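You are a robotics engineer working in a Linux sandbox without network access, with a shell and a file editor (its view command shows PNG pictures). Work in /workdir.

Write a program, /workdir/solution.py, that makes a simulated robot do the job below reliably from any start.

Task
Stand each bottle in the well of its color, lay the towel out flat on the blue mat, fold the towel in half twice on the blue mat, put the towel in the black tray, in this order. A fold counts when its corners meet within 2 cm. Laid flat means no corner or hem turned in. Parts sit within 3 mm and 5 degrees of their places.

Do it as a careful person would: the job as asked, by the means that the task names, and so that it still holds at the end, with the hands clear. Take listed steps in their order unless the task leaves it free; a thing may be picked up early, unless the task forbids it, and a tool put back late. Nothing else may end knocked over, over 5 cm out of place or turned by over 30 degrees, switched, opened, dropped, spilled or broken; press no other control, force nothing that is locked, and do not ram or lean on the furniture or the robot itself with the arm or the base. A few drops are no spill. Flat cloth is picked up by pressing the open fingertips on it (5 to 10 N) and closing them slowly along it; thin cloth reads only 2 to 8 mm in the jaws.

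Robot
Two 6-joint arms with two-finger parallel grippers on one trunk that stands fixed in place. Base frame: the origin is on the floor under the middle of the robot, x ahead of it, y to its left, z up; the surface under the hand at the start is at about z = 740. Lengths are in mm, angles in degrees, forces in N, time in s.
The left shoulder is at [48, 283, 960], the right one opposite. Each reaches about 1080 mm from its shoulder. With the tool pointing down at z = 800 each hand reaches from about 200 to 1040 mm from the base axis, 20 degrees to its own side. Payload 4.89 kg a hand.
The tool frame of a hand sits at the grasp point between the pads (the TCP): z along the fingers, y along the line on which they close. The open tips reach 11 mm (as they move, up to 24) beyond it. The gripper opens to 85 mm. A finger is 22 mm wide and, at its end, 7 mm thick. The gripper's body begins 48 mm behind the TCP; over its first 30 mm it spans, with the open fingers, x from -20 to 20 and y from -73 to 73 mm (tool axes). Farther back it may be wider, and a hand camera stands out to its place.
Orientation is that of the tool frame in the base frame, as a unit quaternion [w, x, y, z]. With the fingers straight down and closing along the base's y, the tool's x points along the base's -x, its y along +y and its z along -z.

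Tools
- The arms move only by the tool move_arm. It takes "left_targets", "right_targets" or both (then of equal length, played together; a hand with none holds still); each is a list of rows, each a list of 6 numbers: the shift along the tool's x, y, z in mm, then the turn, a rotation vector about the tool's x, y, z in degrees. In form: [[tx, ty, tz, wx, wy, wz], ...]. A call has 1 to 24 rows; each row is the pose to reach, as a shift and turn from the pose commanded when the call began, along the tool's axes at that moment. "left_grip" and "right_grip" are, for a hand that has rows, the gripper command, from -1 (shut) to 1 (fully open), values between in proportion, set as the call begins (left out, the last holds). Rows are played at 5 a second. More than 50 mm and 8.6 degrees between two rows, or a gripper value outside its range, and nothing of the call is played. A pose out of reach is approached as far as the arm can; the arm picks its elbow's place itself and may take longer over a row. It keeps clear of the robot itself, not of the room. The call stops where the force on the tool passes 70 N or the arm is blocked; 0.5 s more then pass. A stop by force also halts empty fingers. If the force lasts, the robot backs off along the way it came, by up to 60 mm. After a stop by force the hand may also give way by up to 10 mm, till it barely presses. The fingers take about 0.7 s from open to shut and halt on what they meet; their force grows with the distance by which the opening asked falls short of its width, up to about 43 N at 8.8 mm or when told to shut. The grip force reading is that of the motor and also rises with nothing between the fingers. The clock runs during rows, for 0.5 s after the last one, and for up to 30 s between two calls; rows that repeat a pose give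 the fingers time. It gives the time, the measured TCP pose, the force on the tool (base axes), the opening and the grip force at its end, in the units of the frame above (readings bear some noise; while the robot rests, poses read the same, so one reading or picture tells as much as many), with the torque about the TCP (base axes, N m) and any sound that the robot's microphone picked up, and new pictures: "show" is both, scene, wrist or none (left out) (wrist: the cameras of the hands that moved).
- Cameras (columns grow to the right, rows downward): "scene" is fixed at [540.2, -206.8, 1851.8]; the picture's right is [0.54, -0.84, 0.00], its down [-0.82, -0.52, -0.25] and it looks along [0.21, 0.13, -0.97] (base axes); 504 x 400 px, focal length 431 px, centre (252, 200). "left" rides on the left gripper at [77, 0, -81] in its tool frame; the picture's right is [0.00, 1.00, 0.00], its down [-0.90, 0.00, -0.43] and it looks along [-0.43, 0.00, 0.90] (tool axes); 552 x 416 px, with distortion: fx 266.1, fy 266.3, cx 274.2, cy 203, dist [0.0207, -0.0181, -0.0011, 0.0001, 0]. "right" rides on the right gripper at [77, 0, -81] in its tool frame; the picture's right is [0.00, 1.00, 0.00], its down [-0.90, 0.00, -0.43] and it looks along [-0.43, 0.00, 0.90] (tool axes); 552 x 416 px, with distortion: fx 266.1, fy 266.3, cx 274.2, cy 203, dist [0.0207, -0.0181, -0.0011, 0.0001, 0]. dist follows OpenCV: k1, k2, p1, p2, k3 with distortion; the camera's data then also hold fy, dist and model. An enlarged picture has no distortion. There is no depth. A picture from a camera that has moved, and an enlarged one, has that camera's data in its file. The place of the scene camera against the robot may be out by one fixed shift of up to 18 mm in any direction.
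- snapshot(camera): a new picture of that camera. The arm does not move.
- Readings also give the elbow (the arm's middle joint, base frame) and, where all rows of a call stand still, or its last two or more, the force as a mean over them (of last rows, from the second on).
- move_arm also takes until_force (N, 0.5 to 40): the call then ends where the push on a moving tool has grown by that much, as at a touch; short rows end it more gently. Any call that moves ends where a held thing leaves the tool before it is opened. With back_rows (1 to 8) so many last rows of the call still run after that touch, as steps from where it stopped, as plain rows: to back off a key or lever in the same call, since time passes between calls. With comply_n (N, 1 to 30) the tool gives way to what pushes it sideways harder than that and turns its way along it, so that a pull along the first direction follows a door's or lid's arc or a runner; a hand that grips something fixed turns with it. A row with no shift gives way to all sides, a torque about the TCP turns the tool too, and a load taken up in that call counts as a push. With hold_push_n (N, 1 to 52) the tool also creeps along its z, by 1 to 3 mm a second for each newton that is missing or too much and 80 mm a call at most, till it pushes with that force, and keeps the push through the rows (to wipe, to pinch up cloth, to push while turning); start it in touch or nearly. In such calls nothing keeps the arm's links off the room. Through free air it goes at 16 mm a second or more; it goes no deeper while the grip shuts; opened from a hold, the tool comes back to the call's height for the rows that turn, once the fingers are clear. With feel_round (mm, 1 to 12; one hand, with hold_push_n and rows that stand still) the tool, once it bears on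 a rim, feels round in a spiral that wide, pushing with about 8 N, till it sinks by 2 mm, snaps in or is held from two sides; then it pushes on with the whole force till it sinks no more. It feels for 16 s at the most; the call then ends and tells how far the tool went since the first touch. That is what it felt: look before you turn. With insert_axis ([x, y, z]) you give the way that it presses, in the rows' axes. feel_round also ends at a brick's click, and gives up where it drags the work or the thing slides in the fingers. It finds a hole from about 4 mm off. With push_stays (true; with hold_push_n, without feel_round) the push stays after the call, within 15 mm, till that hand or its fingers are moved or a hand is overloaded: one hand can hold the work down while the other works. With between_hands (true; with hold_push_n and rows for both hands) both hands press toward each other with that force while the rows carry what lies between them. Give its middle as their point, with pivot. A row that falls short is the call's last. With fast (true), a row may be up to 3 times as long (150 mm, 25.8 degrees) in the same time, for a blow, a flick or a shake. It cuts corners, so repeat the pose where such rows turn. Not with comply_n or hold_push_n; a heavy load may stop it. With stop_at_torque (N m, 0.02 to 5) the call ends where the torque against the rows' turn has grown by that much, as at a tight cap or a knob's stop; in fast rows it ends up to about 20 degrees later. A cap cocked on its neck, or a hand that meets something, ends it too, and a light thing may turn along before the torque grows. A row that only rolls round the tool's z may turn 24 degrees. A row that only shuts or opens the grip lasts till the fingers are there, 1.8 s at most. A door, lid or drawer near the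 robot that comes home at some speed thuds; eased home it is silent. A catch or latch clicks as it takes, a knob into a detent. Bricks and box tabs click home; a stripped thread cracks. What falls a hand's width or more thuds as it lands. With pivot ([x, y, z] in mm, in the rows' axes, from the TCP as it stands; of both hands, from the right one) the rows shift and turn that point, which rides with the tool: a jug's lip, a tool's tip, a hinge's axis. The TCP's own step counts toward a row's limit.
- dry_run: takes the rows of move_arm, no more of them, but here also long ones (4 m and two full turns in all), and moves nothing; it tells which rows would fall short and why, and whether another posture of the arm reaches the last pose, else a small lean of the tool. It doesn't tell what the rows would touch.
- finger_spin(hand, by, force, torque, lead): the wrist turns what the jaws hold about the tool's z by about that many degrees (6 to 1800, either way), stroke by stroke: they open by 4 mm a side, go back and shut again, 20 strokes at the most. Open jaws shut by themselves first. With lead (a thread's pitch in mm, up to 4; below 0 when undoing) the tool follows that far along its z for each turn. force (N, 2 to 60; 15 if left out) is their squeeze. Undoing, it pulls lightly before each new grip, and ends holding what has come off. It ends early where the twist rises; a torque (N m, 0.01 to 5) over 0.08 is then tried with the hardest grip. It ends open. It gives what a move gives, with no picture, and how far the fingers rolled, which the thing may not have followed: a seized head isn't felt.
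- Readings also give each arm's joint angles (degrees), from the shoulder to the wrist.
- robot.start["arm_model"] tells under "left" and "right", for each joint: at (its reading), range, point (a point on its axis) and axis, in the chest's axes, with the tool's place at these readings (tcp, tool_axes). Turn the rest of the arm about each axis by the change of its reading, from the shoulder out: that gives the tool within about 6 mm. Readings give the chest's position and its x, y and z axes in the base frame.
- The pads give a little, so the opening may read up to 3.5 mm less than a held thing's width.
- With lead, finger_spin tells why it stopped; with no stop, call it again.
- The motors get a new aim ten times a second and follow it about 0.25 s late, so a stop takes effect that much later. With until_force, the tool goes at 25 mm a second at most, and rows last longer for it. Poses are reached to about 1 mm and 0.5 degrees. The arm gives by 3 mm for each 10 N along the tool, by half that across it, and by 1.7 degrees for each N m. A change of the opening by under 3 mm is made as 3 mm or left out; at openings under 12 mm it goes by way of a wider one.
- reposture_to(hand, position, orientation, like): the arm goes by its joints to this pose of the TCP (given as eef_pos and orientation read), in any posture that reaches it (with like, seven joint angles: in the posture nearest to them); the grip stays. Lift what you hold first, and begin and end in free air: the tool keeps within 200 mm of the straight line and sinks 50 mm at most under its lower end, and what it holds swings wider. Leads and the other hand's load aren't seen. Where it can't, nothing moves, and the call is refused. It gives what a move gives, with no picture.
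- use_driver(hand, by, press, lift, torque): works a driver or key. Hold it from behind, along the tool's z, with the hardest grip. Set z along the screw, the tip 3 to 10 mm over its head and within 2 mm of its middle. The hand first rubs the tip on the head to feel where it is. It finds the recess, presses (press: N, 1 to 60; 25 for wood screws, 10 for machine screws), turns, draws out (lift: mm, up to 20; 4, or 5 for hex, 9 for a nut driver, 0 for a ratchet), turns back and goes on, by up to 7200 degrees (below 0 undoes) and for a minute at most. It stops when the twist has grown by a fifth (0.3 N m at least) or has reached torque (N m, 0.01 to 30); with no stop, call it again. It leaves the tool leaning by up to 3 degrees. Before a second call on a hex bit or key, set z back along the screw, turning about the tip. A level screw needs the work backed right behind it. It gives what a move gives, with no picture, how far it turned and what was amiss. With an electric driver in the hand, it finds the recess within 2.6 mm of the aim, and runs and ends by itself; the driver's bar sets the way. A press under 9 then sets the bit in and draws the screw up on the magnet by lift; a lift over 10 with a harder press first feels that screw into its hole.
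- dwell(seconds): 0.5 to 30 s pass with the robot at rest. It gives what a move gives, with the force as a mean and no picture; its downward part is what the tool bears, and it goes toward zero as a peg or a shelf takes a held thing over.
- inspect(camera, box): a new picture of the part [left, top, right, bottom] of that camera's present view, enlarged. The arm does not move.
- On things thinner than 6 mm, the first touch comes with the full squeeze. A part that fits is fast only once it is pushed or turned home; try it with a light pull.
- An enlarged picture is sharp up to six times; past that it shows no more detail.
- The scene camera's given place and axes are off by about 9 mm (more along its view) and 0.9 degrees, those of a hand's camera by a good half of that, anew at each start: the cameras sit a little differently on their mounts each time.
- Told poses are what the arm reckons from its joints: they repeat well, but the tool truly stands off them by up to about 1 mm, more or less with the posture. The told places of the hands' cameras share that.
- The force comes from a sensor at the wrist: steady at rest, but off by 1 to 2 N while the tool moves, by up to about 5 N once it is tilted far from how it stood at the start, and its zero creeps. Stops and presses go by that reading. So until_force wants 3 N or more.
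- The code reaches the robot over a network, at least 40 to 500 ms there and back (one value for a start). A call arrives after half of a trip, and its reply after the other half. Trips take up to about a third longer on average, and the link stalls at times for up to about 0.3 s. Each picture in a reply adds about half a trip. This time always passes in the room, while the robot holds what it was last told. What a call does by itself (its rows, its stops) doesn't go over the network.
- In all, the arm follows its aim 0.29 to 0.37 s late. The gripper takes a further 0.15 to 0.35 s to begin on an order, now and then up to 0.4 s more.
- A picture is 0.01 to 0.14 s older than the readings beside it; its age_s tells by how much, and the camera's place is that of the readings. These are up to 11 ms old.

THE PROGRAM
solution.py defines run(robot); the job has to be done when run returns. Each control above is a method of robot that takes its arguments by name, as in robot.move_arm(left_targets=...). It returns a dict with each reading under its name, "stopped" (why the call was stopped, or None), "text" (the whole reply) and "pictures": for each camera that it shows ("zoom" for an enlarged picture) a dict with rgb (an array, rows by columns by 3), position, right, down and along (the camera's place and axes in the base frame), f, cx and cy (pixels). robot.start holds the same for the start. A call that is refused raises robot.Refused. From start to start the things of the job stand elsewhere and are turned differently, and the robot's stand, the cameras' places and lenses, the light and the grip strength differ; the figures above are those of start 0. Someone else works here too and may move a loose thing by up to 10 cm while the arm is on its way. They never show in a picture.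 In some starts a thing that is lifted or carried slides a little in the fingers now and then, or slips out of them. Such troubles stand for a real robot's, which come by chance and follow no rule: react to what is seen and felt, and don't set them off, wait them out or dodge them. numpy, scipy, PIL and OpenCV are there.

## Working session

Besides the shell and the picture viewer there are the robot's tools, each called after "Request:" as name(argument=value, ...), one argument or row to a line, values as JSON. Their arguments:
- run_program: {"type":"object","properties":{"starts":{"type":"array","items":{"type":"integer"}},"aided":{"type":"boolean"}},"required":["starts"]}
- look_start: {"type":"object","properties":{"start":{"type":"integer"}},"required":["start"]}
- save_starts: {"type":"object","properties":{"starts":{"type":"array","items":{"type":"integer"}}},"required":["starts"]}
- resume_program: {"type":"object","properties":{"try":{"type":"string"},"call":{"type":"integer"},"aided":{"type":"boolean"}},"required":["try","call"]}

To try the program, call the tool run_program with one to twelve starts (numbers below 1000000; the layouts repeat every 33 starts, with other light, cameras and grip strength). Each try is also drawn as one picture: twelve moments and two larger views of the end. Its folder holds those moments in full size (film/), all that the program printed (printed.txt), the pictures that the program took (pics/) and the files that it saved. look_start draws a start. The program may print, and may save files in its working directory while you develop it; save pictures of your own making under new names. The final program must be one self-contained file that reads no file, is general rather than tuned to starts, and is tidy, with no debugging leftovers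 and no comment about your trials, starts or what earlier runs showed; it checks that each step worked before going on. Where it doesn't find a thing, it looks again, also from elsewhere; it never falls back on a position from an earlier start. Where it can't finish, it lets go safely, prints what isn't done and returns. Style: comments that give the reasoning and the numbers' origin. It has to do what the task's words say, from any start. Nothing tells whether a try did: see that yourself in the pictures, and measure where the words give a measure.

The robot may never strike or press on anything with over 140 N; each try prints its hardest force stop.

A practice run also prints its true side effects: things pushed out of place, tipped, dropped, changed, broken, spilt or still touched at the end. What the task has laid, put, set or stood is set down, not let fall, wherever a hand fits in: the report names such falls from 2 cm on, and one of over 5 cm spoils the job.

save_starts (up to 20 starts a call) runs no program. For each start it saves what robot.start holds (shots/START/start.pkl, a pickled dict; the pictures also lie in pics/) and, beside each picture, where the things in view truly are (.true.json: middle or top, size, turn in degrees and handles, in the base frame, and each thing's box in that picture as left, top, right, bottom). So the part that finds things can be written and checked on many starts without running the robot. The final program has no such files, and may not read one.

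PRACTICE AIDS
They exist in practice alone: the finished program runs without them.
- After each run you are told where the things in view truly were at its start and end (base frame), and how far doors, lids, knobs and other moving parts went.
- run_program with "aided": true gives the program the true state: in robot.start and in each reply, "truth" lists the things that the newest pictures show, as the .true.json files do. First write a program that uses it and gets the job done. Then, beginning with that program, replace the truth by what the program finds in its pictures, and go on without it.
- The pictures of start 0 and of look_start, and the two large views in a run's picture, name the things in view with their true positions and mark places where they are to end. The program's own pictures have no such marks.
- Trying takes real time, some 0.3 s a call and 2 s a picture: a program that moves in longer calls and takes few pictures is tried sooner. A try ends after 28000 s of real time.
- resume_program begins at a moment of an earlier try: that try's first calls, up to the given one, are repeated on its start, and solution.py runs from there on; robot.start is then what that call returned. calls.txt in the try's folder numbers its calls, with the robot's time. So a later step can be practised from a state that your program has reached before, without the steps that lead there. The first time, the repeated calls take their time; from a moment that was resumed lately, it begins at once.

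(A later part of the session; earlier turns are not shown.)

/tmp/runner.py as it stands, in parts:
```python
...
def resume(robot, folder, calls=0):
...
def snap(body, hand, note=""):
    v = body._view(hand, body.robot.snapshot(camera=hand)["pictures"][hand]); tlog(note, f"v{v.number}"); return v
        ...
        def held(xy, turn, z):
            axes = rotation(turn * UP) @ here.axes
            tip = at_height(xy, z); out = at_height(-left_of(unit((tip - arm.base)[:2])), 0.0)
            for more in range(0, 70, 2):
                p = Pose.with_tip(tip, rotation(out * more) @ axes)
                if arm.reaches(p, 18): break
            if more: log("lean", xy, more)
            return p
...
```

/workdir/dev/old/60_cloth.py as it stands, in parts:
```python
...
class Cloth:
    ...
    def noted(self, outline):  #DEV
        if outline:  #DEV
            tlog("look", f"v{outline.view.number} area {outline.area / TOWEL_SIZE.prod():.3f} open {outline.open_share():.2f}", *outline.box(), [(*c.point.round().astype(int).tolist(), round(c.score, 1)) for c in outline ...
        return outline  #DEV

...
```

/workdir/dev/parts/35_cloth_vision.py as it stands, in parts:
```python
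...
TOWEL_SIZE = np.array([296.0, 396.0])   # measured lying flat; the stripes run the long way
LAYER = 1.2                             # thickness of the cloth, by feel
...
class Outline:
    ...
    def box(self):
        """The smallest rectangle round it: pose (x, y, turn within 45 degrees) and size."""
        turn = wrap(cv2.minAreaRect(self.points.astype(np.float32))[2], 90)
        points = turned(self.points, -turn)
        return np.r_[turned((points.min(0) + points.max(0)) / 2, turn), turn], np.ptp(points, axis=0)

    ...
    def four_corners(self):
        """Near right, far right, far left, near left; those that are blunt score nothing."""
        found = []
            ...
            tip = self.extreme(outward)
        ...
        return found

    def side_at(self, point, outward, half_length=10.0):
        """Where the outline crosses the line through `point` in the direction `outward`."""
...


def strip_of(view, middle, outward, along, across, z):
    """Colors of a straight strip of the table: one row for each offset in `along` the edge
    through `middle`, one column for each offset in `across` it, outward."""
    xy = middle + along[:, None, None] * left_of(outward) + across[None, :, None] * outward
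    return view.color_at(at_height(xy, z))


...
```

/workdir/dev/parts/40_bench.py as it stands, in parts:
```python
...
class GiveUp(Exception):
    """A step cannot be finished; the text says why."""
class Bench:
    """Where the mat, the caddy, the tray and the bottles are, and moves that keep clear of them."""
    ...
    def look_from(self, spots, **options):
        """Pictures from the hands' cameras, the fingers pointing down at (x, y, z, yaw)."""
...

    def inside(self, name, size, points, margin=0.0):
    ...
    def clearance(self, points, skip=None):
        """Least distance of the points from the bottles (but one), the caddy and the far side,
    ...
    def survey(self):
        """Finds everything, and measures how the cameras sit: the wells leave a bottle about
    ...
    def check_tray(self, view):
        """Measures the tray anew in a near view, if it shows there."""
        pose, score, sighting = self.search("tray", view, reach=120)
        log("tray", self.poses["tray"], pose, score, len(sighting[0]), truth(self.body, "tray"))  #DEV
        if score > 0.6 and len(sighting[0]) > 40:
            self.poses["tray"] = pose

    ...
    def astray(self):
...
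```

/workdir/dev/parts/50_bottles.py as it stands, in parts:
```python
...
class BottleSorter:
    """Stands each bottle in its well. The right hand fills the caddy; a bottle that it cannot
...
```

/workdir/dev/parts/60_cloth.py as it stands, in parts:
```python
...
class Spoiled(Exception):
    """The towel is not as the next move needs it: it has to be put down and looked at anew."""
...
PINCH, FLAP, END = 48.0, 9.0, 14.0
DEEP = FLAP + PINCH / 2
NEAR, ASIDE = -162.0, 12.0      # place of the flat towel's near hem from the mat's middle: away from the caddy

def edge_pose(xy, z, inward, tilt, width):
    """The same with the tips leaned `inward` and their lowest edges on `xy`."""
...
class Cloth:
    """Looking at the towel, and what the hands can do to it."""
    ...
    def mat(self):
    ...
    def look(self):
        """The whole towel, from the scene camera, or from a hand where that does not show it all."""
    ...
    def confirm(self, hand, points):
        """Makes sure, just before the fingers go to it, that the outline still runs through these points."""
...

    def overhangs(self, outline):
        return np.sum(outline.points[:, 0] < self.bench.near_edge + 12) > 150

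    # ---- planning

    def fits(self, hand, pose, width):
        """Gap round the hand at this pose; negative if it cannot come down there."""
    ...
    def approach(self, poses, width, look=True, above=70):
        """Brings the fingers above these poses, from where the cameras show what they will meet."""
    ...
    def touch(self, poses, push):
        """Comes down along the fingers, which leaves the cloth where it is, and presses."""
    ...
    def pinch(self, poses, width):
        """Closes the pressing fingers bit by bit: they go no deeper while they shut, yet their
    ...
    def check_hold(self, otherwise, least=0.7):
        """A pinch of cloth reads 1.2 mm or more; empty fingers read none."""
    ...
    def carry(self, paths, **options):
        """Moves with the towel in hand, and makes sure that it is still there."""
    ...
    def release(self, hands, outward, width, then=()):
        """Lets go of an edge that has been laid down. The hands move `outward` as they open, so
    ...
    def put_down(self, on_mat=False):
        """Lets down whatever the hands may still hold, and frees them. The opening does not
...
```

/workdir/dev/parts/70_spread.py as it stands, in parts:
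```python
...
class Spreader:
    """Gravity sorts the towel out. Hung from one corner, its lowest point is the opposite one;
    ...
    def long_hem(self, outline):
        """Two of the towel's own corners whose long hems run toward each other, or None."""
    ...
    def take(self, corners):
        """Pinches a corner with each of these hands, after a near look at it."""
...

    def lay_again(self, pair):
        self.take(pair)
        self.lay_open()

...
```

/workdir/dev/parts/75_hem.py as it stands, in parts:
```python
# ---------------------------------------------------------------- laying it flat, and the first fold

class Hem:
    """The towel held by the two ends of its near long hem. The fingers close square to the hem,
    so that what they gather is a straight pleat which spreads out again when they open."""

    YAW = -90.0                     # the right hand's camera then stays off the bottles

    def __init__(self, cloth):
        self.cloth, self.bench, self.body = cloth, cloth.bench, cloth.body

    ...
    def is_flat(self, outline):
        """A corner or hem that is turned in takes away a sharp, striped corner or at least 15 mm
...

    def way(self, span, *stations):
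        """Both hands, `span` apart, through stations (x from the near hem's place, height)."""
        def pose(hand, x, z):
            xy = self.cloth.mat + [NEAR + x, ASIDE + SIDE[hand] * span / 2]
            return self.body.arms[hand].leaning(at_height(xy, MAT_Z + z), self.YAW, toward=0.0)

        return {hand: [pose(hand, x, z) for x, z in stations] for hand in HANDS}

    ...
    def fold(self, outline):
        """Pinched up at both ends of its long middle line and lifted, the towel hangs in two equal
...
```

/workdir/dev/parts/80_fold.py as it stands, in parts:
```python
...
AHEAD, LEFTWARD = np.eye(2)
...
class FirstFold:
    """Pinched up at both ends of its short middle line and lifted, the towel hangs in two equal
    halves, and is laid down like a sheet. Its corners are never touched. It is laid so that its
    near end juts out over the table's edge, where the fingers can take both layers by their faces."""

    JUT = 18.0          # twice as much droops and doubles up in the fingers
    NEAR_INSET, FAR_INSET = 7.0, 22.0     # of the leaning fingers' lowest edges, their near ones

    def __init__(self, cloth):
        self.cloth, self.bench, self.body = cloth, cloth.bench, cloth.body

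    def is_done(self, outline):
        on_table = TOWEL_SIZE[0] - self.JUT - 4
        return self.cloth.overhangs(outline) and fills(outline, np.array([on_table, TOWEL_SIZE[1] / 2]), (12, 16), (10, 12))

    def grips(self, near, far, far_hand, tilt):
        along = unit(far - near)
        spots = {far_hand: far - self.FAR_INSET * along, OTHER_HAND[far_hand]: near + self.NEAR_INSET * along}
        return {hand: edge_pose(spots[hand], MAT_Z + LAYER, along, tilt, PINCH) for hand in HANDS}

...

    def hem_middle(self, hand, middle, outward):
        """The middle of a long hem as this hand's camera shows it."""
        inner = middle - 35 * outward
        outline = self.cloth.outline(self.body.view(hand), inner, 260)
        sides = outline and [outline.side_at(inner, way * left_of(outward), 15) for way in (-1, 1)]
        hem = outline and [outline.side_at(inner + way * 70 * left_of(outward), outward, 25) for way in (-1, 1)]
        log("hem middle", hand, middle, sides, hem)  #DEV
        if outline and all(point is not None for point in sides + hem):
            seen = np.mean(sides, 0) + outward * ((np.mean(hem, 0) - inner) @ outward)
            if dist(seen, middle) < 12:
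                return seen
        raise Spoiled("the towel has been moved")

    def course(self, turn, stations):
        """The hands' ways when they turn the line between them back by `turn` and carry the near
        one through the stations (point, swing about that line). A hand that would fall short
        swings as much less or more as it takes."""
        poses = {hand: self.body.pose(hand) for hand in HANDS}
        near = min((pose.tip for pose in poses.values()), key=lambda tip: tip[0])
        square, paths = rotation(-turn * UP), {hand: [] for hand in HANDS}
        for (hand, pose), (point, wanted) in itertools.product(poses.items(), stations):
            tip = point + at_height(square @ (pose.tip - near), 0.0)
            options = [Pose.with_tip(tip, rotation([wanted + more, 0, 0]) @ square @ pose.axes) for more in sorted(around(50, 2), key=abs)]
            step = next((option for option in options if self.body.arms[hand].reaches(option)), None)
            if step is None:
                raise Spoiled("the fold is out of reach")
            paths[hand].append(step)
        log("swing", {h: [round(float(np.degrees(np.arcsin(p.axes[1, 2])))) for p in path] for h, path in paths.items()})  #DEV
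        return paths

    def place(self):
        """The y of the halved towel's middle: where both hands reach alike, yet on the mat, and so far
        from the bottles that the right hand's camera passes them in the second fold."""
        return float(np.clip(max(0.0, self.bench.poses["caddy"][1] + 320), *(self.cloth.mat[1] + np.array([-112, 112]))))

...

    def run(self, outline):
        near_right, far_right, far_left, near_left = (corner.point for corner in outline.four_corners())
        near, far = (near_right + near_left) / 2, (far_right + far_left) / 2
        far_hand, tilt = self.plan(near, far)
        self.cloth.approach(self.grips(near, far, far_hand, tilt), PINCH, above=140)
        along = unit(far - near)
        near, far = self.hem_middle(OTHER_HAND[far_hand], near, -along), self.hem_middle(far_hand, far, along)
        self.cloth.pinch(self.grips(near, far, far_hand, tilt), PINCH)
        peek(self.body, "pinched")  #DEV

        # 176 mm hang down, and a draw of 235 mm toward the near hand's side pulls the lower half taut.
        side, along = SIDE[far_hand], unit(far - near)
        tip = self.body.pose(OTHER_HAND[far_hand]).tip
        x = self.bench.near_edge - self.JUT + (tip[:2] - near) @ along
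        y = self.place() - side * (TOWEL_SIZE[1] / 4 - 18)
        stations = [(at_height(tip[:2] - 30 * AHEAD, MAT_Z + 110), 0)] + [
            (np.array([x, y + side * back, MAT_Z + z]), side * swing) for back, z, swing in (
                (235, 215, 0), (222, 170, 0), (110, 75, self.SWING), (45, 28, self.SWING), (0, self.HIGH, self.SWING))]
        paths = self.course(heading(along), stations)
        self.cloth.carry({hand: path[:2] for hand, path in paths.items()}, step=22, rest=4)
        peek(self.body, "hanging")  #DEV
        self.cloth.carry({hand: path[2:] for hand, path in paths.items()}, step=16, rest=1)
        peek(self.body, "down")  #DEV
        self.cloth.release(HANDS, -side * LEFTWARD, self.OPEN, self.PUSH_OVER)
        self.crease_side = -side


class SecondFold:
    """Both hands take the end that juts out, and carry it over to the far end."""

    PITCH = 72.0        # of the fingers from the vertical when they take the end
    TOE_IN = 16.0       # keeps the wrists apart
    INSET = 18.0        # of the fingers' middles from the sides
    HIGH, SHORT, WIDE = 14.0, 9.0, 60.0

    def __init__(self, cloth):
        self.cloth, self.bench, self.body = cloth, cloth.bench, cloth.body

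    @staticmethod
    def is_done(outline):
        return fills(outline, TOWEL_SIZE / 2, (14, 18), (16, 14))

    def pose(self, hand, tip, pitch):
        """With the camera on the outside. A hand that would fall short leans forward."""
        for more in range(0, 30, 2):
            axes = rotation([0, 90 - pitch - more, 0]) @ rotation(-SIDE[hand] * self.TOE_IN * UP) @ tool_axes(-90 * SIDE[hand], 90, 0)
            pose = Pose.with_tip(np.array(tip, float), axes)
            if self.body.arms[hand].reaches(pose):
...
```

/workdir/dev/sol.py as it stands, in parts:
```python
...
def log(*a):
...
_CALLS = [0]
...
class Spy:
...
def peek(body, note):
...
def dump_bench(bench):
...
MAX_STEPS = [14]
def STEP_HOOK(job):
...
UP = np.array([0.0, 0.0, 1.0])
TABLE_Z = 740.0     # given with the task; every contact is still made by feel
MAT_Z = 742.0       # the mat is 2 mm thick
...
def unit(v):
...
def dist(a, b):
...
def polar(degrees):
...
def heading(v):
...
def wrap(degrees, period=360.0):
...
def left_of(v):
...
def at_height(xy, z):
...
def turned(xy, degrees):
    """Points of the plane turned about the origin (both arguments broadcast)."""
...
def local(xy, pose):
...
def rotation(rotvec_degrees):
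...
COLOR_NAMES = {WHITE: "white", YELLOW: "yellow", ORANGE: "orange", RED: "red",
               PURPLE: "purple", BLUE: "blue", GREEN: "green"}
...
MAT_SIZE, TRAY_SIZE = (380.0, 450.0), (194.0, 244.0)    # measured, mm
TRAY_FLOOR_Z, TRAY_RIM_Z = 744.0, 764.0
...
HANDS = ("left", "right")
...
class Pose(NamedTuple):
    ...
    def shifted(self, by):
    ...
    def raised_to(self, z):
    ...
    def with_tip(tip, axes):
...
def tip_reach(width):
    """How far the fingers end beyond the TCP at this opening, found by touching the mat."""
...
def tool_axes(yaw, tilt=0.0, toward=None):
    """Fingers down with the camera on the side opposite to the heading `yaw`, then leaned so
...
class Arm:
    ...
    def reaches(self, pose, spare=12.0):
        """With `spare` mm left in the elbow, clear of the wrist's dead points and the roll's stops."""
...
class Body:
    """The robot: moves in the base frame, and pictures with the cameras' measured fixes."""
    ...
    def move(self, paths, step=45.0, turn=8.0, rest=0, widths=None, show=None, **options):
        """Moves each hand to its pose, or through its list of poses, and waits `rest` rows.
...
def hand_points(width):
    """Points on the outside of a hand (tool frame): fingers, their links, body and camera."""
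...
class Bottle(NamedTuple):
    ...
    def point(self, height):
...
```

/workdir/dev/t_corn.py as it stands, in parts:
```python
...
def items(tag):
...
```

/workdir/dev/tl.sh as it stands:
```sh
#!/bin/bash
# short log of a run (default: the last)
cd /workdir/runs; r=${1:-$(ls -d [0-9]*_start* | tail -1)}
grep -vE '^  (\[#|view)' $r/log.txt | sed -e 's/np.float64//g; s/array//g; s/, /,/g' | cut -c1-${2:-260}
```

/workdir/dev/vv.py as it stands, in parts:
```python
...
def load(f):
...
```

```bash
cd /workdir/dev; cp -r parts old/parts072; cat > parts/85_tray.py <<'EOF'
# ---------------------------------------------------------------- step 4: into the tray

def s_bend(start, end, radii):
    """Poses (x, y, heading) from `start` to `end`: a bend to the left, a straight, and a bend to
    the right. None if there is no room for bends that wide."""
    centres = [pose[:2] + radius * left_of(polar(pose[2])) for pose, radius in ((start, radii[0]), (end, -radii[1]))]
    if dist(*centres) < sum(radii) + 20:
        return None
    straight = heading(centres[1] - centres[0]) + np.degrees(np.arcsin(sum(radii) / dist(*centres)))
    if not max(start[2], end[2]) - 5 < straight < -45:
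        return None
    return [np.r_[centre - radius * left_of(polar(angle)), angle]
            for centre, radius, angles in ((centres[0], radii[0], (start[2], straight)), (centres[1], -radii[1], (straight, end[2])))
            for angle in np.linspace(*angles, 8)]


class Packer:
    """Hung from one hand, the folded towel would droop and its layers slide apart, and the left hand
    does not reach the tray. So it is towed over the rim like a sledge, by the corner where both
    folds meet: that is the towel's own middle, from which all four layers are pulled alike."""

    DEPTH, INSET = 18.0, 20.0   # of the grip, from the second fold and from the first
    SLOPE, PUSH = 10.0, 5.0     # the outer finger bears on the mat while the inner one rests on four layers
    TRAIL = 150.0               # a towed sheet swings about a point this far behind the grip, as a trailer about its axle

    def __init__(self, cloth):
        self.cloth, self.bench, self.body = cloth, cloth.bench, cloth.body

    def scoop(self, edge, inward):
        """Gathers up the second fold. The hand follows its closing fingers so that the inner one
        stays put: if that moved, it would drag the top layer along."""
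        width = self.DEPTH + 8
        axes = tool_axes(heading(inward) - 90, self.SLOPE, heading(inward))
        middle = at_height(edge + (self.DEPTH - width / 2) * inward, MAT_Z + 1 + (width / 2 + 7) * abs(axes[2, 1]))
        grip = Pose(middle - tip_reach(width) * axes[:, 2], axes)
        if self.cloth.fits("right", grip, width) < 5:
            raise Spoiled("the folded towel is out of reach")
        self.cloth.approach({"right": grip}, width)
        self.cloth.confirm("right", [edge + 40 * left_of(inward), edge + 40 * inward - self.INSET * left_of(inward)])
        self.cloth.touch({"right": grip}, self.PUSH)
        self.cloth.holding.add("right")
        start = self.body.pose("right")
        for opening in np.linspace(width, 0, 4)[1:]:
            aim = start.shifted(at_height(inward * (width - max(opening, 4)) / 2, 0.0)).raised_to(self.body.pose("right").point[2])
            self.body.move({"right": aim}, rest=1, widths={"right": opening}, hold_push_n=self.PUSH)
        peek(self.body, "scooped")  #DEV
        self.cloth.check_hold("the fingers did not get the fold", 2.0)

    def axle(self, pose, grip):
        """The trailing point and its heading, for a towel at `pose` that is held at its own point `grip`."""
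        way = heading(grip) + wrap(pose[2], 180)
        return np.r_[pose[:2] + turned(grip, wrap(pose[2], 180)) - self.TRAIL * polar(way), way]

    def to_gate(self, start, goal):
        """The trailing point's way to where the towel, 236 mm broad when towed by a corner, has passed
        between the card and the caddy. In a tight bend its leading side would roll under."""
        gate = np.array([min(self.cloth.mat[0] + 80, goal[0] + 10), self.cloth.mat[1] - 150])
        for radius in range(150, 60, -10):
            if way := s_bend(start, np.r_[gate, heading(goal[:2] - gate)], (radius, 40.0)):
                log("bend", radius, way[7])  #DEV
                return way
        raise Spoiled("there is no room to tow the towel")

    def height(self, xy):
        """Of the fingertips: low over the mat, and 40 mm over the rim while the towel's sides climb it."""
        tray = self.bench.poses["tray"]
        return TABLE_Z + np.interp((xy - tray[:2]) @ polar(wrap(tray[2], 180) + 90), [-70, 20, 150, 230], [45, 62, 62, 10])

    def tow(self, way, settle=()):
        """Leads the trailing point through these poses; the last ones `settle` down by so much."""
        arm, path = self.body.arms["right"], []
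        coordinates = arm.coordinates(self.body.pose("right"))
        for (*axle, direction), down in zip(way, [0] * (len(way) - len(settle)) + list(settle)):
            xy = axle + self.TRAIL * polar(direction)
            tip, axes = at_height(xy, self.height(xy) - down), rotation((direction - self.held[0]) * UP) @ self.held[1]
            outward = at_height(-left_of(unit((tip - arm.base)[:2])), 0.0)
            poses = (Pose.with_tip(tip, rotation(outward * lean) @ axes) for lean in range(0, 50, 2))
            pose = next((pose for pose in poses if arm.reaches(pose)), None)
            if pose is None or self.bench.clearance(pose.point + hand_points(5) @ pose.axes.T) < 3:
                raise Spoiled("there is no room to tow the towel")
            path.append(pose)
        self.cloth.carry({"right": path}, step=13, rest=1)

    def run(self, outline):
        pose, _ = outline.box()
        inward = polar(pose[2])
        first_fold = outline.side_at(pose[:2] - 40 * inward, -left_of(inward), 20)
        edge = outline.side_at(first_fold + self.INSET * left_of(inward), -inward, 12)
        grip = local(edge + self.DEPTH * inward, pose)
        self.bench.check_tray(self.body.view("scene"))
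        way = self.to_gate(self.axle(pose, grip), self.axle(self.bench.poses["tray"], grip))
        self.scoop(edge, inward)
        self.held = way[0][2], self.body.pose("right").axes
        self.tow(way)
        snap(self.body, "right", "at the gate")  #DEV

        # Straight on till the trailing point is at its place, then round it till the towel lies square.
        self.bench.check_tray(self.body.view("scene"))
        gate, goal = way[-1][:2], self.axle(self.bench.poses["tray"], grip)
        direction = heading(goal[:2] - gate)
        self.tow([np.r_[point, direction] for point in np.linspace(gate, goal[:2], 6)[1:]])
        snap(self.body, "right", "over the tray")  #DEV
        self.tow([np.r_[goal[:2], angle] for angle in np.linspace(direction, goal[2], 7)[1:]], settle=(4, 14, 27))
        snap(self.body, "right", "in the tray")  #DEV
        self.cloth.release(["right"], -polar(wrap(self.bench.poses["tray"][2], 180)), 26.0)

    def is_done(self):
        """It lies within the rim and is about as large as before: no layer has slid out or flapped open."""
        tray = self.bench.poses["tray"]
        view = self.bench.look_from({"right": (tray[0] + 10, tray[1], 960, 0)})["right"]
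        outline = self.cloth.outline(view, tray[:2], 220, z=TRAY_FLOOR_Z + 10)
        noted(outline)  #DEV
        return bool(outline and 0.19 < outline.area / TOWEL_SIZE.prod() < 0.28
                    and self.bench.inside("tray", TRAY_SIZE, outline.points, 8).mean() > 0.93)
EOF
python3 - <<'EOF'
import re
def sub(f,a,b):
    s=open(f).read(); assert s.count(a)==1,(f,a,s.count(a)); open(f,'w').write(s.replace(a,b))
sub('parts/85_tray.py','        coordinates = arm.coordinates(self.body.pose("right"))\n','')
sub('parts/40_bench.py','''        """Measures the tray anew in a near view, if it shows there."""''','''        """Measures the tray anew, if enough of it shows."""''')
sub('parts/40_bench.py','if score > 0.6 and len(sighting[0]) > 40:','if score > 0.5 and len(sighting[0]) > 40:')
# hem
s=open('parts/75_hem.py').read()
s=s[:s.index('    def way(self, span')].rstrip()+'\n'
s=s.replace('laying it flat, and the first fold','judging and finishing the flat towel')
s=s[:s.index('class Hem:')]+'''class Smoother:
    """Tells whether the towel lies flat, and draws it from the table's edge onto the mat."""

    def __init__(self, cloth):
        self.cloth, self.bench, self.body = cloth, cloth.bench, cloth.body

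'''+s[s.index('    @staticmethod\n    def sides'):]
s=s.replace('''    def overhangs(self, outline):
        return np.sum(outline.points[:, 0] < self.bench.near_edge + 12) > 150

    # ---- moves

''','')
open('parts/75_hem.py','w').write(s)
s=open('parts/35_cloth_vision.py').read(); open('parts/35_cloth_vision.py','w').write(s[:s.index('def strip_of')].rstrip()+'\n')
sub('parts/60_cloth.py','NEAR, ASIDE = -162.0, 12.0','NEAR, ASIDE = -170.0, 12.0')
s=open('parts/80_fold.py').read()
a=s.index('    def grips(self'); b=s.index('    def hem_middle')
s=s[:a]+'''    def grips(self, near, far, tilt):
        along = unit(far - near)
        spots = {"left": far - self.FAR_INSET * along, "right": near + self.NEAR_INSET * along}
        return {hand: edge_pose(spots[hand], MAT_Z + LAYER, along, tilt, PINCH) for hand in HANDS}

    def lean(self, near, far):
        """How far the left hand has to lean to reach the far hem. The right one leans as much,
        or the wrists would come too near each other."""
        for tilt in range(12, 50, 2):
            if all(self.cloth.fits(hand, pose, PINCH) > 5 for hand, pose in self.grips(near, far, tilt).items()):
                log("tilt", tilt)  #DEV
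                return tilt
        raise Spoiled("the far hem is out of reach")

'''+s[b:]
a=s.index('    def place(self'); b=s.index('class SecondFold')
s=s[:a]+'''    def run(self, outline):
        near_right, far_right, far_left, near_left = (corner.point for corner in outline.four_corners())
        near, far = (near_right + near_left) / 2, (far_right + far_left) / 2
        self.cloth.approach(self.grips(near, far, self.lean(near, far)), PINCH, above=140)
        along = unit(far - near)
        near, far = self.hem_middle("right", near, -along), self.hem_middle("left", far, along)
        self.cloth.pinch(self.grips(near, far, self.lean(near, far)), PINCH)
        peek(self.body, "pinched")  #DEV

        # 176 mm hang down, and a draw of 235 mm to the right pulls the lower half taut.
        along, tip = unit(far - near), self.body.pose("right").tip
        x = self.bench.near_edge - self.JUT + (tip[:2] - near) @ along
        y = self.cloth.mat[1] + self.PLACE - (TOWEL_SIZE[1] / 4 - 18)
        stations = [(at_height(tip[:2] - 30 * AHEAD, MAT_Z + 110), 0)] + [
            (np.array([x, y + back, MAT_Z + z]), swing) for back, z, swing in (
                (235, 215, 0), (222, 170, 0), (110, 75, 12), (45, 28, 12), (0, 13, 12))]
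        paths = self.course(heading(along), stations)
        self.cloth.carry({hand: path[:2] for hand, path in paths.items()}, step=22, rest=4)
        peek(self.body, "hanging")  #DEV
        self.cloth.carry({hand: path[2:] for hand, path in paths.items()}, step=16, rest=1)
        peek(self.body, "down")  #DEV
        self.cloth.release(HANDS, -LEFTWARD, 30.0, then=((-12, 20), (-36, 22)))


'''+s[b:]
s=s.replace('''    NEAR_INSET, FAR_INSET = 7.0, 22.0     # of the leaning fingers' lowest edges, their near ones
''','''    NEAR_INSET, FAR_INSET = 7.0, 22.0     # of the leaning fingers' lowest edges, their near ones
    PLACE = 75.0        # left of the mat's middle, which leaves room to tow it to the tray
''')
s=s.replace('''        near = min((pose.tip for pose in poses.values()), key=lambda tip: tip[0])
''','''        near = poses["right"].tip
''')
open('parts/80_fold.py','w').write(s)
EOF
cat > parts/90_run.py <<'EOF'
# ---------------------------------------------------------------- the whole job

TOWEL_STEPS = ("lay the towel flat", "fold it once", "fold it a second time", "put it in the tray")


class TowelJob:
    """Looks at the towel before every move and does the next step only if the last one shows as
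    done. Whatever goes wrong, it starts over by laying the towel flat."""

    ROUNDS = 70

    def __init__(self, bench):
        self.bench, self.cloth = bench, Cloth(bench)
        self.spreader, self.smoother = Spreader(self.cloth), Smoother(self.cloth)
        self.first, self.second, self.packer = FirstFold(self.cloth), SecondFold(self.cloth), Packer(self.cloth)
        self.done = 0       # steps seen to be done
        self.tried = 0      # steps carried out
        self.moves = []     # names of all moves begun

    def run(self):
        for _ in range(self.ROUNDS):
            try:
                if self.advance():
                    return
            except Spoiled as trouble:
                log("SPOILED", trouble)  #DEV
                self.cloth.put_down()
        raise GiveUp("too many tries")

    def repeats(self, name, times=2):
        return self.moves[-times:] == [name] * times

    def advance(self):
        """One look and one move. True once the towel lies folded in the tray."""
        tried = self.tried
        if tried == 4 and self.packer.is_done():
            self.done = 4
            return True
        outline = self.cloth.look()
        if tried == 3 and self.second.is_done(outline) and not self.repeats("pack", 3):
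            self.done, name, move = 3, "pack", self.packer.run
        elif tried == 2 and self.first.is_done(outline) and not self.repeats("quarter", 3):
            self.done, name, move = 2, "quarter", self.second.run
        elif self.smoother.is_flat(outline) and not self.repeats("halve", 3):
            self.done, name, move = 1, "halve", self.first.run
        else:
            self.done, name, move = 0, *self.remedy(outline)
        log("== step", self.done, name, f"#{_CALLS[0]}")  #DEV
        STEP_HOOK(self)  #DEV
        self.moves.append(name)
        self.tried = self.done
        move(outline)
        self.tried = self.done + 1
        return False

    def remedy(self, outline):
        """The mildest way to get the towel flat that its state allows, unless that has just failed twice."""
        if self.cloth.overhangs(outline) and outline.box()[1][1] > 0.75 * TOWEL_SIZE[1] and not self.repeats("draw"):
            return "draw", self.smoother.draw_onto_mat
        since = list(itertools.takewhile(lambda name: name in ("draw", "lay"), reversed(self.moves)))
        if since.count("lay") < 2 and self.spreader.long_hem(outline):
            return "lay", self.spreader.lay_again
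        return "open", self.spreader.open_heap


def finish_safely(bench, job):
    """Lets down whatever is held and takes the hands out of the way, as far as the robot allows."""
    for step in (job.cloth.put_down, bench.park):
        try:
            step()
        except bench.body.robot.Refused as refusal:
            print("A last move was refused:", refusal)


def run(robot):
    robot = Spy(robot)  #DEV
    bench = Bench(Body(robot))
    sorter, job = BottleSorter(bench), TowelJob(bench)
    try:
        bench.survey()
        sorter.run()
        dump_bench(bench)  #DEV
        log("== bottles done", bench.astray(), f"#{_CALLS[0]}")  #DEV
        job.run()
        log("== all done", f"#{_CALLS[0]}")  #DEV
        sorter.run()
    except (GiveUp, robot.Refused) as trouble:
        print("Giving up:", trouble)
    finish_safely(bench, job)
    missing = [f"stand the {COLOR_NAMES[color]} bottle in its well" for color in bench.astray()] + list(TOWEL_STEPS[job.done:])
    print("Not done: " + "; ".join(missing) if missing else "All done.")
EOF
python3 - <<'EOF'
def sub(f,a,b):
    s=open(f).read(); assert s.count(a)==1,(f,a,s.count(a)); open(f,'w').write(s.replace(a,b))
sub('parts/70_spread.py','''    def lay_again(self, pair):
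        self.take(pair)''','''    def lay_again(self, outline):
        self.take(self.long_hem(outline))''')
EOF
cat parts/50_bottles.py; cat r_all.py; cat mk.sh build.py
```

```text
# ---------------------------------------------------------------- step 1: the bottles

class BottleSorter:
    """Stands each bottle in its well. The right hand fills the caddy; a bottle that it cannot
    take there in one go (too far off, or lying) is first moved to a free spot of the mat."""

    GRIP_HEIGHT = 72.0      # the pads then hold the body's top 18 mm, and the nozzle clears the palm
    GRIP_HEIGHT_LYING = 52.0
    APPROACH_WIDTH = 52.0   # 9 mm of room on either side of the bottle
    RELEASE_WIDTH = 44.0    # enough to let go between the bottles in the caddy
    ROOM = 4.0              # least gap between the hand and anything else

    def __init__(self, bench):
        self.bench, self.body = bench, bench.body

    def run(self):
        """Takes the bottles in the order of the instruction card. Returns the colors left over."""
        tries = dict.fromkeys(COLOR_NAMES, 0)
        while True:
            if not self.bench.astray():
                self.bench.check_wells()
            waiting = [color for color in self.bench.astray() if tries[color] < 12]
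            if not waiting:
                return self.bench.astray()
            color = min(waiting, key=lambda c: tries[c] // 4)       # a hard one waits for more room
            tries[color] += 1
            log("== bottle", COLOR_NAMES[color], tries[color])  #DEV
            if color not in self.bench.bottles or not self.advance(self.bench.bottles[color]):
                self.bench.recount_bottles()

    # ---- planning

    def room(self, hand, pose, width, color):
        """Gap round the hand at this pose; negative if it does not fit or cannot get there."""
        arm = self.body.arms[hand]
        if not (arm.reaches(pose) and arm.reaches(self.hover(pose))):
            return -1.0
        points = pose.point + hand_points(width) @ pose.axes.T
        if points[:, 2].min() < self.bench.surface_z(pose.point) + 1:
            return -1.0
        return self.bench.clearance(points, skip=color)

    @staticmethod
    def hover(pose):
        """80 mm back, where the fingertips are above the nozzles and the camera sees the bottle."""
        return pose.shifted(35 * UP - 45 * pose.axes[:, 2])

    def grasp_pose(self, bottle, yaw, tilt):
        """The fingers always close level and across the bottle; the hand leans about that line."""
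        if bottle.upright:
            return Pose(bottle.point(self.GRIP_HEIGHT), tool_axes(yaw, tilt))
        axes = tool_axes(heading(bottle.axis) + yaw, tilt, heading(-bottle.axis))
        return Pose(bottle.point(self.GRIP_HEIGHT_LYING) - 14 * axes[:, 2], axes)

    def grasps(self, bottle, tilts, ideal=0):
        """The ways to take a bottle, best first: hand, yaw and tilt."""
        found = []
        for hand in HANDS:
            for yaw, tilt in grid(np.arange(0, 360, 10 if bottle.upright else 180), tilts):
                pose = self.grasp_pose(bottle, yaw, tilt)
                room = self.room(hand, pose, self.APPROACH_WIDTH, bottle.color)
                if room > self.ROOM:
                    roll = abs(self.body.arms[hand].posture(pose)[3])
                    cost = abs(tilt - ideal) + 20 * (hand == "left") + 3 * max(0, 14 - room) + 0.04 * roll
                    found.append((cost, hand, yaw, tilt))
        return [way[1:] for way in sorted(found)]

    def placing_pose(self, hand, grasp, bottle, goal):
        """The best pose in which the hand puts the bottle, as held in `grasp`, like `goal`; or None."""
        if goal.upright:
            erect = rotation(turn_between(bottle.axis, UP))
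            matrices = [rotation(UP * turn) @ erect for turn in range(-180, 180, 5)]
        else:
            matrices = [rotation(UP * (heading(goal.axis) - heading(bottle.axis)))]
        best, best_cost = None, np.inf
        for matrix in matrices:
            pose = Pose(goal.foot + matrix @ (grasp.point - bottle.foot), matrix @ grasp.axes)
            room = self.room(hand, pose, self.RELEASE_WIDTH, bottle.color)
            if room > 1:
                rolls = [self.body.arms[hand].coordinates(p)[6] for p in (grasp, pose)]
                cost = 6 * max(0, 12 - room) + 0.05 * abs(rolls[1] - rolls[0])
                if cost < best_cost:
                    best, best_cost = pose, cost
        return best

    def free_spots(self, bottle, lying=False):
        """Places for a bottle on the mat, nearest first, from which the right hand can take it:
        standing, or lying with its nozzle toward that shoulder."""
        arm, goals = self.body.arms["right"], []
        for spot in at_height(placed(grid(around(140, 35), around(175, 35)), self.bench.poses["mat"]), MAT_Z):
            goal = Bottle(bottle.color, spot, UP)
            if lying:
                axis = at_height(unit((arm.base - spot)[:2]), 0.0)
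                goal = Bottle(bottle.color, spot + BOTTLE_RADIUS * UP - axis * BOTTLE_HEIGHT / 2, axis)
            if (self.bench.clearance(goal.point(np.array([[10], [55], [100]])), bottle.color) > 50
                    and self.bench.inside("mat", MAT_SIZE, goal.point(np.array([[0], [BOTTLE_HEIGHT]])), -15).all()
                    and arm.reaches(Pose(spot + UP * 150, tool_axes(0)), spare=40)):
                goals.append(goal)
        return sorted(goals, key=lambda goal: dist(goal.foot, bottle.foot))

    def plan(self, bottle):
        """Hand, yaw, tilt and where to take the bottle; None if there is no way."""
        if bottle.upright:
            ways = self.grasps(bottle, (0, 15, -15, 25, -25, 35, -35, 45, -45))
            direct = [way for way in ways[:12] if way[0] == "right" and abs(way[2]) <= 15]
            options = [(direct, [self.bench.at_home(bottle.color)]), (ways[:6], self.free_spots(bottle)[:25])]
        else:
            # With the tips leaned toward its bottom a quarter turn stands it up. If the nozzle
            # points away, the arm cannot lean so: the bottle is first laid down the other way round.
            options = [(self.grasps(bottle, (30, 38, 45, 52, 60), 45)[:6], self.free_spots(bottle)[:25]),
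                       (self.grasps(bottle, (0, -15, -30, -45, 15)), self.free_spots(bottle, lying=True))]
        for ways, goals in options:
            for (hand, yaw, tilt), goal in itertools.product(ways, goals):
                if self.placing_pose(hand, self.grasp_pose(bottle, yaw, tilt), bottle, goal):
                    return hand, yaw, tilt, goal
        return None

    # ---- doing

    def advance(self, bottle):
        """One pick and place. False if afterwards it is not known where the bottle is."""
        plan = self.plan(bottle)
        log("plan", plan and (*plan[:3], "well" if self.bench.in_well(plan[3]) else "stand" if plan[3].upright else "turn"))  #DEV
        if plan is None:
            return False
        hand, yaw, tilt, goal = plan
        self.bench.park([other for other in HANDS if other != hand])
        if bottle.upright:
            self.bench.travel({hand: self.hover(self.grasp_pose(bottle, yaw, tilt))}, height=900.0,
                              widths={hand: self.APPROACH_WIDTH}, rest=2, show="wrist")
            view = self.body.view(hand)
        else:       # from the leaning hand it would be seen end on
            view = self.bench.look_from({hand: (bottle.point(50)[0] + 20, bottle.point(50)[1], 900, 0)})[hand]
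        seen = self.look_again(view, bottle)
        if seen is None:
            return False
        grasp = self.grasp_pose(seen, yaw, tilt)
        if dist(seen.foot, bottle.foot) > 10 or self.room(hand, grasp, self.APPROACH_WIDTH, seen.color) < 1:
            return True     # things have moved: plan anew
        held = self.take(hand, seen, grasp)
        return held is not None and self.place(hand, held, goal)

    def look_again(self, view, bottle):
        """Measures the bottle from near by, and notes where its neighbours are now."""
        bench = self.bench
        places = bench.free_places(bottle.foot, 200)
        for color, other in list(bench.bottles.items()):
            if color != bottle.color and other.upright and not bench.in_well(other):
                found, score = find_bottle(view, color, places)
                if score > 0.8:
                    bench.bottles[color] = found
        for reach, least in ((12, 0.45), (130, 0.7)) if bottle.upright else ((130, 0.5),):
            found, score = find_bottle(view, bottle.color, bench.free_places(bottle.foot, reach), not bottle.upright)
            log("seen", found, score, truth(self.body, COLOR_NAMES[bottle.color] + " sq"))  #DEV
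            if score > least:
                bench.bottles[bottle.color] = found
                return found
        return None

    def holds(self, hand):
        """The pads give, so the 34 mm body reads 30 to 34 mm and the cap 19 to 22."""
        return 17 < self.body.width(hand) < 38

    def by_cap(self, hand):
        return self.body.width(hand) < 28

    def take(self, hand, bottle, grasp):
        """Grips the bottle. Returns it in the tool's frame, or None with the hand clear again."""
        body, guard = self.body, {}
        if not bottle.upright:      # the tips come within 6 mm of the mat
            self.bench.travel({hand: self.hover(grasp)}, height=900.0, widths={hand: self.APPROACH_WIDTH})
            guard = {"until_force": 10.0}
        if not body.move({hand: [self.hover(grasp), grasp]}, step=20, rest=1, **guard):
            body.settle(hand, grasp, within=1.0)
        if dist(body.pose(hand).point, grasp.point) < 6:
            body.stay([hand], widths={hand: 20.0})
        if self.by_cap(hand) or not self.holds(hand):
            self.let_go(hand, self.APPROACH_WIDTH)
            return None
        point, axes = body.pose(hand)
        centred = np.array([1.0, 0.0, 1.0])     # the closing fingers centre it between them
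        return Bottle(bottle.color, (bottle.foot - point) @ axes * centred, unit(bottle.axis @ axes * centred))

    def let_go(self, hand, width, **options):
        self.body.stay([hand], widths={hand: width})
        self.body.move({hand: self.hover(self.body.pose(hand))}, step=25, **options)

    def carried(self, hand, held):
        """Where the held bottle is. If the opening has shrunk, it has slid down to its shoulder."""
        point, axes = self.body.pose(hand)
        slide = 22.0 * self.by_cap(hand)
        return Bottle(held.color, point + axes @ held.point(-slide), axes @ held.axis)

    def place(self, hand, held, goal):
        """Carries the bottle to the goal and sets it down there."""
        body, bench = self.body, self.bench
        bench.bottles.pop(held.color, None)
        to_well = bench.in_well(goal)
        depth = CADDY_Z - WELL_FLOOR_Z if to_well else 0.0
        for _ in range(4):
            pose = self.placing_pose(hand, body.pose(hand), self.carried(hand, held), goal)
            if pose is None:
                break
            far = dist(body.pose(hand).point[:2], pose.point[:2]) > 12 or not self.carried(hand, held).upright
            bench.travel({hand: pose.shifted(UP * (depth + 36))}, height=Bench.TRAVEL_Z if far else 0.0,
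                         rest=2, show="wrist" if to_well else None)
            if to_well and self.holds(hand):
                if not bench.check_caddy(body.view(hand)):
                    break
                goal = bench.at_home(held.color)
            near = dist(self.carried(hand, held).foot[:2], goal.foot[:2]) < 12
            if self.holds(hand) and near and self.lower(hand, held, goal, depth):
                return self.release(hand, goal)
            if not self.holds(hand):
                return False
        if to_well:
            return self.put_back(hand, held)
        body.move({hand: body.pose(hand).raised_to(MAT_Z)}, step=10, until_force=5.0)
        self.let_go(hand, self.APPROACH_WIDTH)
        return False

    def put_back(self, hand, held):
        """The well was not to be had: stands the bottle on the mat, and finds the caddy anew."""
        bottle = self.carried(hand, held)
        goals = [goal for goal in self.free_spots(bottle) if self.placing_pose(hand, self.body.pose(hand), bottle, goal)]
        if not goals:
            raise GiveUp("there is no room to put a bottle down")
        done = self.place(hand, held, goals[0])
        self.bench.refind_caddy()
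        return done

    def lower(self, hand, held, goal, depth):
        """Lowers the bottle by feel, as it may have slid by up to 15 mm, into a well of this depth
        or onto the mat. False, and lifted again, if it sticks."""
        body = self.body
        bottle, grasp = self.carried(hand, held), body.pose(hand)
        true = rotation(turn_between(bottle.axis, goal.axis))
        final = Pose(goal.foot + true @ (grasp.point - bottle.foot), true @ grasp.axes)
        entry = final.shifted(UP * (depth + 20))
        body.move({hand: entry}, step=8, rest=1)
        body.settle(hand, entry)
        body.move({hand: final.shifted(-5 * UP)}, step=4, until_force=5.0)

        def height():
            return self.carried(hand, held).foot[2] - goal.foot[2]

        if depth and height() > 20 and self.holds(hand):
            # It sits on the rim: feel round for the well, then go on down.
            before = height()
            body.stay([hand], hold_push_n=10.0, feel_round=4.0, insert_axis=[float(c) for c in -held.axis])
            if before - height() > 3:
                body.move({hand: body.pose(hand).shifted(-(height() + 5) * UP)}, step=4, until_force=6.0)
        log("lowered to", self.carried(hand, held).foot, truth(self.body, COLOR_NAMES[held.color] + " sq"))  #DEV
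        if height() < 21 and self.holds(hand):
            return True
        body.move({hand: body.pose(hand).raised_to(entry.point[2] + 16)}, step=15)
        return False

    def release(self, hand, goal):
        """Lets go, and looks whether the bottle stands where it should."""
        self.let_go(hand, self.RELEASE_WIDTH, rest=2, show="wrist" if goal.upright else None)
        if goal.upright and not stands_there(self.body.view(hand), goal):
            return False
        self.bench.bottles[goal.color] = goal
        return True
_run = run
def run(robot):
    MAX_STEPS[0] = 12
    LIMIT[0] = 2700
    try: _run(robot)
    except DevStop: print("dev stop")
    except GiveUp as e: print("gave up", e)
#!/bin/bash
cd /workdir/dev; cat xp.py $1 > /tmp/runner.py; python3 build.py dev /tmp/runner.py
import glob,sys,re
def source(dev):
    s=''
    for f in sorted(glob.glob('/workdir/dev/parts/*.py')):
        t=open(f).read()
        if '_dev' in f and not dev: continue
        s+=t.rstrip('\n')+'\n\n\n'
    if not dev: s=''.join(l for l in s.splitlines(True) if '#DEV' not in l)
    s=re.sub(r'\n{4,}','\n\n\n',s)
    return s.rstrip('\n')+'\n'
if __name__=='__main__':
    mode=sys.argv[1]
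    s=source(mode!='final')
    if len(sys.argv)>2: s+='\n\n'+open(sys.argv[2]).read()
    compile(s,'solution.py','exec')
    open('/workdir/solution.py','w').write(s); open('/workdir/dev/sol.py','w').write(source(True))
```

```bash
cd /workdir/dev; cat > r5.py <<'EOF'
def run(robot):
    body, bench = resume(robot, "044_start12", 148)
    MAX_STEPS[0] = 3
    job = TowelJob(bench)
    try: job.run()
    except DevStop: pass
    log("calls", _CALLS[0], job.done)
EOF
grep -n "near_edge" ../runs/066_start12/log.txt | head -2; python3 -c "
import pickle; print(pickle.load(open('../runs/044_start12/bench.pkl','rb')).get('near_edge'))"; ./mk.sh r5.py
```

```text
582.1416226107873
```

Request:
resume_program(
  try="044_start12",
  call=148,
  aided=true,
)

```text
start 12: the program ran to its end; ended at 508 s after 56 calls; force stops 0; side effects: none; picture: runs/073_start12/film.png
truly, at the start (base frame, mm): color wheel caddy middle [693.0, -364.0, 758.0], turned 13.0 degrees; white squeeze bottle middle [786.0, 2.0, 798.0], turned 166.0 degrees; red squeeze bottle middle [925.0, 39.0, 798.0], turned 22.0 degrees; orange squeeze bottle middle [830.0, -162.0, 798.0], turned 179.0 degrees; yellow squeeze bottle middle [913.0, -148.0, 798.0], turned 59.0 degrees; green squeeze bottle middle [679.0, 35.0, 798.0], turned 78.0 degrees; blue squeeze bottle middle [773.0, -81.0, 798.0], turned 124.0 degrees; purple squeeze bottle middle [910.0, -52.0, 798.0], turned -178.0 degrees; towel middle [826.0, 359.0, 760.0], its own corners [[809.0, 337.0, 753.0], [912.0, 256.0, 758.0], [873.0, 362.0, 758.0], [728.0, 466.0, 741.0]], 27% lying open; blue mat top [815.0, -15.0, 742.0], turned -90.0 degrees; linen tray top [925.0, -398.0, 744.0], turned -96.0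 degrees; black tray middle [925.0, -398.0, 752.0], turned -96.0 degrees
truly, at the end (base frame, mm): color wheel caddy middle [693.0, -364.0, 758.0], turned 13.0 degrees; white squeeze bottle middle [693.0, -365.0, 804.0], turned 166.0 degrees; red squeeze bottle middle [709.0, -312.0, 804.0], turned 92.0 degrees; orange squeeze bottle middle [747.0, -351.0, 804.0], turned -161.0 degrees; yellow squeeze bottle middle [731.0, -405.0, 804.0], turned 59.0 degrees; green squeeze bottle middle [678.0, -416.0, 804.0], turned 62.0 degrees; blue squeeze bottle middle [640.0, -377.0, 804.0], turned 134.0 degrees; purple squeeze bottle middle [656.0, -324.0, 804.0], turned 147.0 degrees; towel middle [905.0, -419.0, 754.0], its own corners [[875.0, -322.0, 752.0], [870.0, -316.0, 745.0], [877.0, -315.0, 748.0], [883.0, -315.0, 748.0]], 20% lying open; blue mat top [815.0, -15.0, 742.0], turned -90.0 degrees; linen tray top [925.0, -398.0, 744.0], turned -96.0 degrees; black tray middle [925.0, -398.0, 752.0], turned -96.0 degrees; blue paint jar middle [1240.0, -621.0, 791.0], turned -108.0 degrees
```

```bash
cd /workdir/dev; ./tl.sh 073_start12 220
```

```text
T #150 look [[646,-194,747],[942,-200,743],[945,191,752],[651,197,749]] 1.0 752.0 d01 296 d23 294 d03 391 d12 391 max 492 v2 area 0.999 open 1.00 [794.    0.1  -0.5] [305.3 397.4] [295.7 394. ] [299.1 397.1] [(941,-198,1
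== step 1 halve #150
tilt 16
hem middle right [646.8   1.4] [([684.1,198.4]),([ 679.6,-195.5])] [([645.2, 71.4]),([642.7,-68.6])]
hem middle left [944.9  -2.1] [([ 907.6,-199.5]),([912.2,201.1])] [([939.5,-72. ]),([939.6, 68. ])]
tilt 14
T #158 pinched [[644,-177,746],[941,-182,743],[944,176,748],[649,179,748]] 0.92 759.0 d01 297 d23 295 d03 356 d12 358 max 464
swing {'left': [0,0,0,11,11,11],'right': [0,0,0,11,11,11]}
T #160 hanging [[566,216,775],[860,213,768],[864,231,773],[570,223,772]] 0.07 968.0 d01 294 d23 294 d03 9 d12 19 max 298
T #162 down [[563,148,734],[859,162,743],[862,160,750],[566,158,746]] 0.5 769.0 d01 296 d23 296 d03 16 d12 8 max 300
T #164 opened [[561,141,732],[856,162,743],[860,159,749],[563,151,746]] 0.51 757.0 d01 296 d23 297 d03 17 d12 8 max 300
T #169 look [[561,141,732],[856,162,743],[860,159,749],[563,151,746]] 0.51 757.0 d01 296 d23 297 d03 17 d12 8 max 300 v6 area 0.461 open 0.95 [724.7  62.2   1. ] [276.9 201.5] [274.2 196. ] [275.2 201. ] [(590,-41,0.1),(
fills [ 0.2 -2. ] [ 1. -1.] [1.2 3. ] [2.9 3.5] 0.996
== step 2 quarter #169
ys {'left': (137.49905214291542),'right': (-22.5)} far {'left': (860.5),'right': (862.5)}
confirm [9.5 1.1]
confirm [0.5 6.1]
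T #174 gripped [[561,141,749],[855,162,743],[858,159,750],[564,151,749]] 0.52 752.0 d01 295 d23 294 d03 10 d12 8 max 298
T #177 down [[841,141,775],[855,162,743],[859,159,747],[841,151,769]] 0.27 775.0 d01 41 d23 30 d03 12 d12 6 max 41
T #179 opened [[865,141,749],[855,162,743],[861,158,746],[863,151,746]] 0.27 762.0 d01 24 d23 7 d03 11 d12 8 max 24
T #183 look [[865,141,749],[855,162,743],[861,158,746],[863,151,746]] 0.27 762.0 d01 24 d23 7 d03 11 d12 8 max 24 v10 area 0.255 open 1.00 [790.5  59.5  -1.1] [149.4 207.8] [146.1 202.5] [148.2 207.4] [(864,-46,1.0),(862
fills [-1.9  4.5] [-0.9  6.2] [0.2 9.4] [1.4 9.8] 1.019
== step 3 pack #183
tray [ 926.  -398.9   -6.5] [ 926.  -398.9   -6.4] 1.0 120 ([925.0,-398.0,744.0],-96.0,None)
bend 150 [827.8 -81.8 -50. ]
confirm [0.8 0.7]
T #192 scooped [[863,142,749],[855,162,743],[861,158,745],[863,152,746]] 0.25 763.0 d01 22 d23 6 d03 10 d12 7 max 22
T #195 at the gate [[831,-136,750],[811,-137,743],[818,-133,746],[825,-132,746]] 0.23 801.0 d01 21 d23 7 d03 8 d12 9 max 21 v13
tray [ 926.  -398.9   -6.4] [ 947.1 -422.2  -23.8] 0.6140350877192983 21 ([925.0,-398.0,744.0],-96.0,None)
T #198 over the tray [[868,-341,753],[854,-341,745],[861,-338,748],[866,-336,748]] 0.24 789.0 d01 16 d23 5 d03 7 d12 8 max 16 v15
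T #200 in the tray [[872,-326,753],[867,-319,745],[874,-318,748],[879,-318,748]] 0.19 788.0 d01 12 d23 5 d03 12 d12 8 max 12 v16
T #202 opened [[875,-322,752],[870,-316,745],[877,-315,748],[883,-315,749]] 0.19 790.0 d01 10 d23 6 d03 11 d12 8 max 14
T #204 look [[875,-322,752],[870,-316,745],[877,-315,748],[883,-315,748]] 0.2 791.0 d01 10 d23 6 d03 11 d12 8 max 13 v17 area 0.209 open 0.12 [ 904.9 -418.5   44.4] [163.1 204.8] [ 94.  112.1] [159.7 204.8] [(1013,-451,0
calls 204 4
```

```bash
cd /workdir/dev; python3 raw.py 073s12 3 0.9 6 10 12 13 14 15 16 17; grep -A12 "at the gate" ../runs/073_start12/log.txt | grep '^  \[' | cut -c1-200
```

```text
  [#197 495.0s/417] R[1002.3 -505.7  809.2] e[-1.  -0.4 -0.2] F[-0.6  0.1 -0.1] w2.1  
  [#199 499.7s/452] R[ 857.7 -472.4  784. ] e[0.3 0.4 1.4] F[ 1.3 -1.4  3.9] w2.1  
  [#201 501.2s/462] R[ 852.4 -472.5  784.9] e[-0.3 -0.7 -2.1] F[ 0.2 -0.6 -0.1] w26.0 {'right_grip': -0.39} 
  [#203 503.1s/472] R[ 839.6 -470.8  854.2] e[-0.   1.   0.5] F[ 0.5 -0.6 -0.6] w26.0  
  [#204 507.8s/478] R[ 923.6 -398.7  959.1] e[-0.1  0.5 -0.9] F[ 0.2 -0.7  0.3] w85.1 {'right_grip': 1.0} 
```

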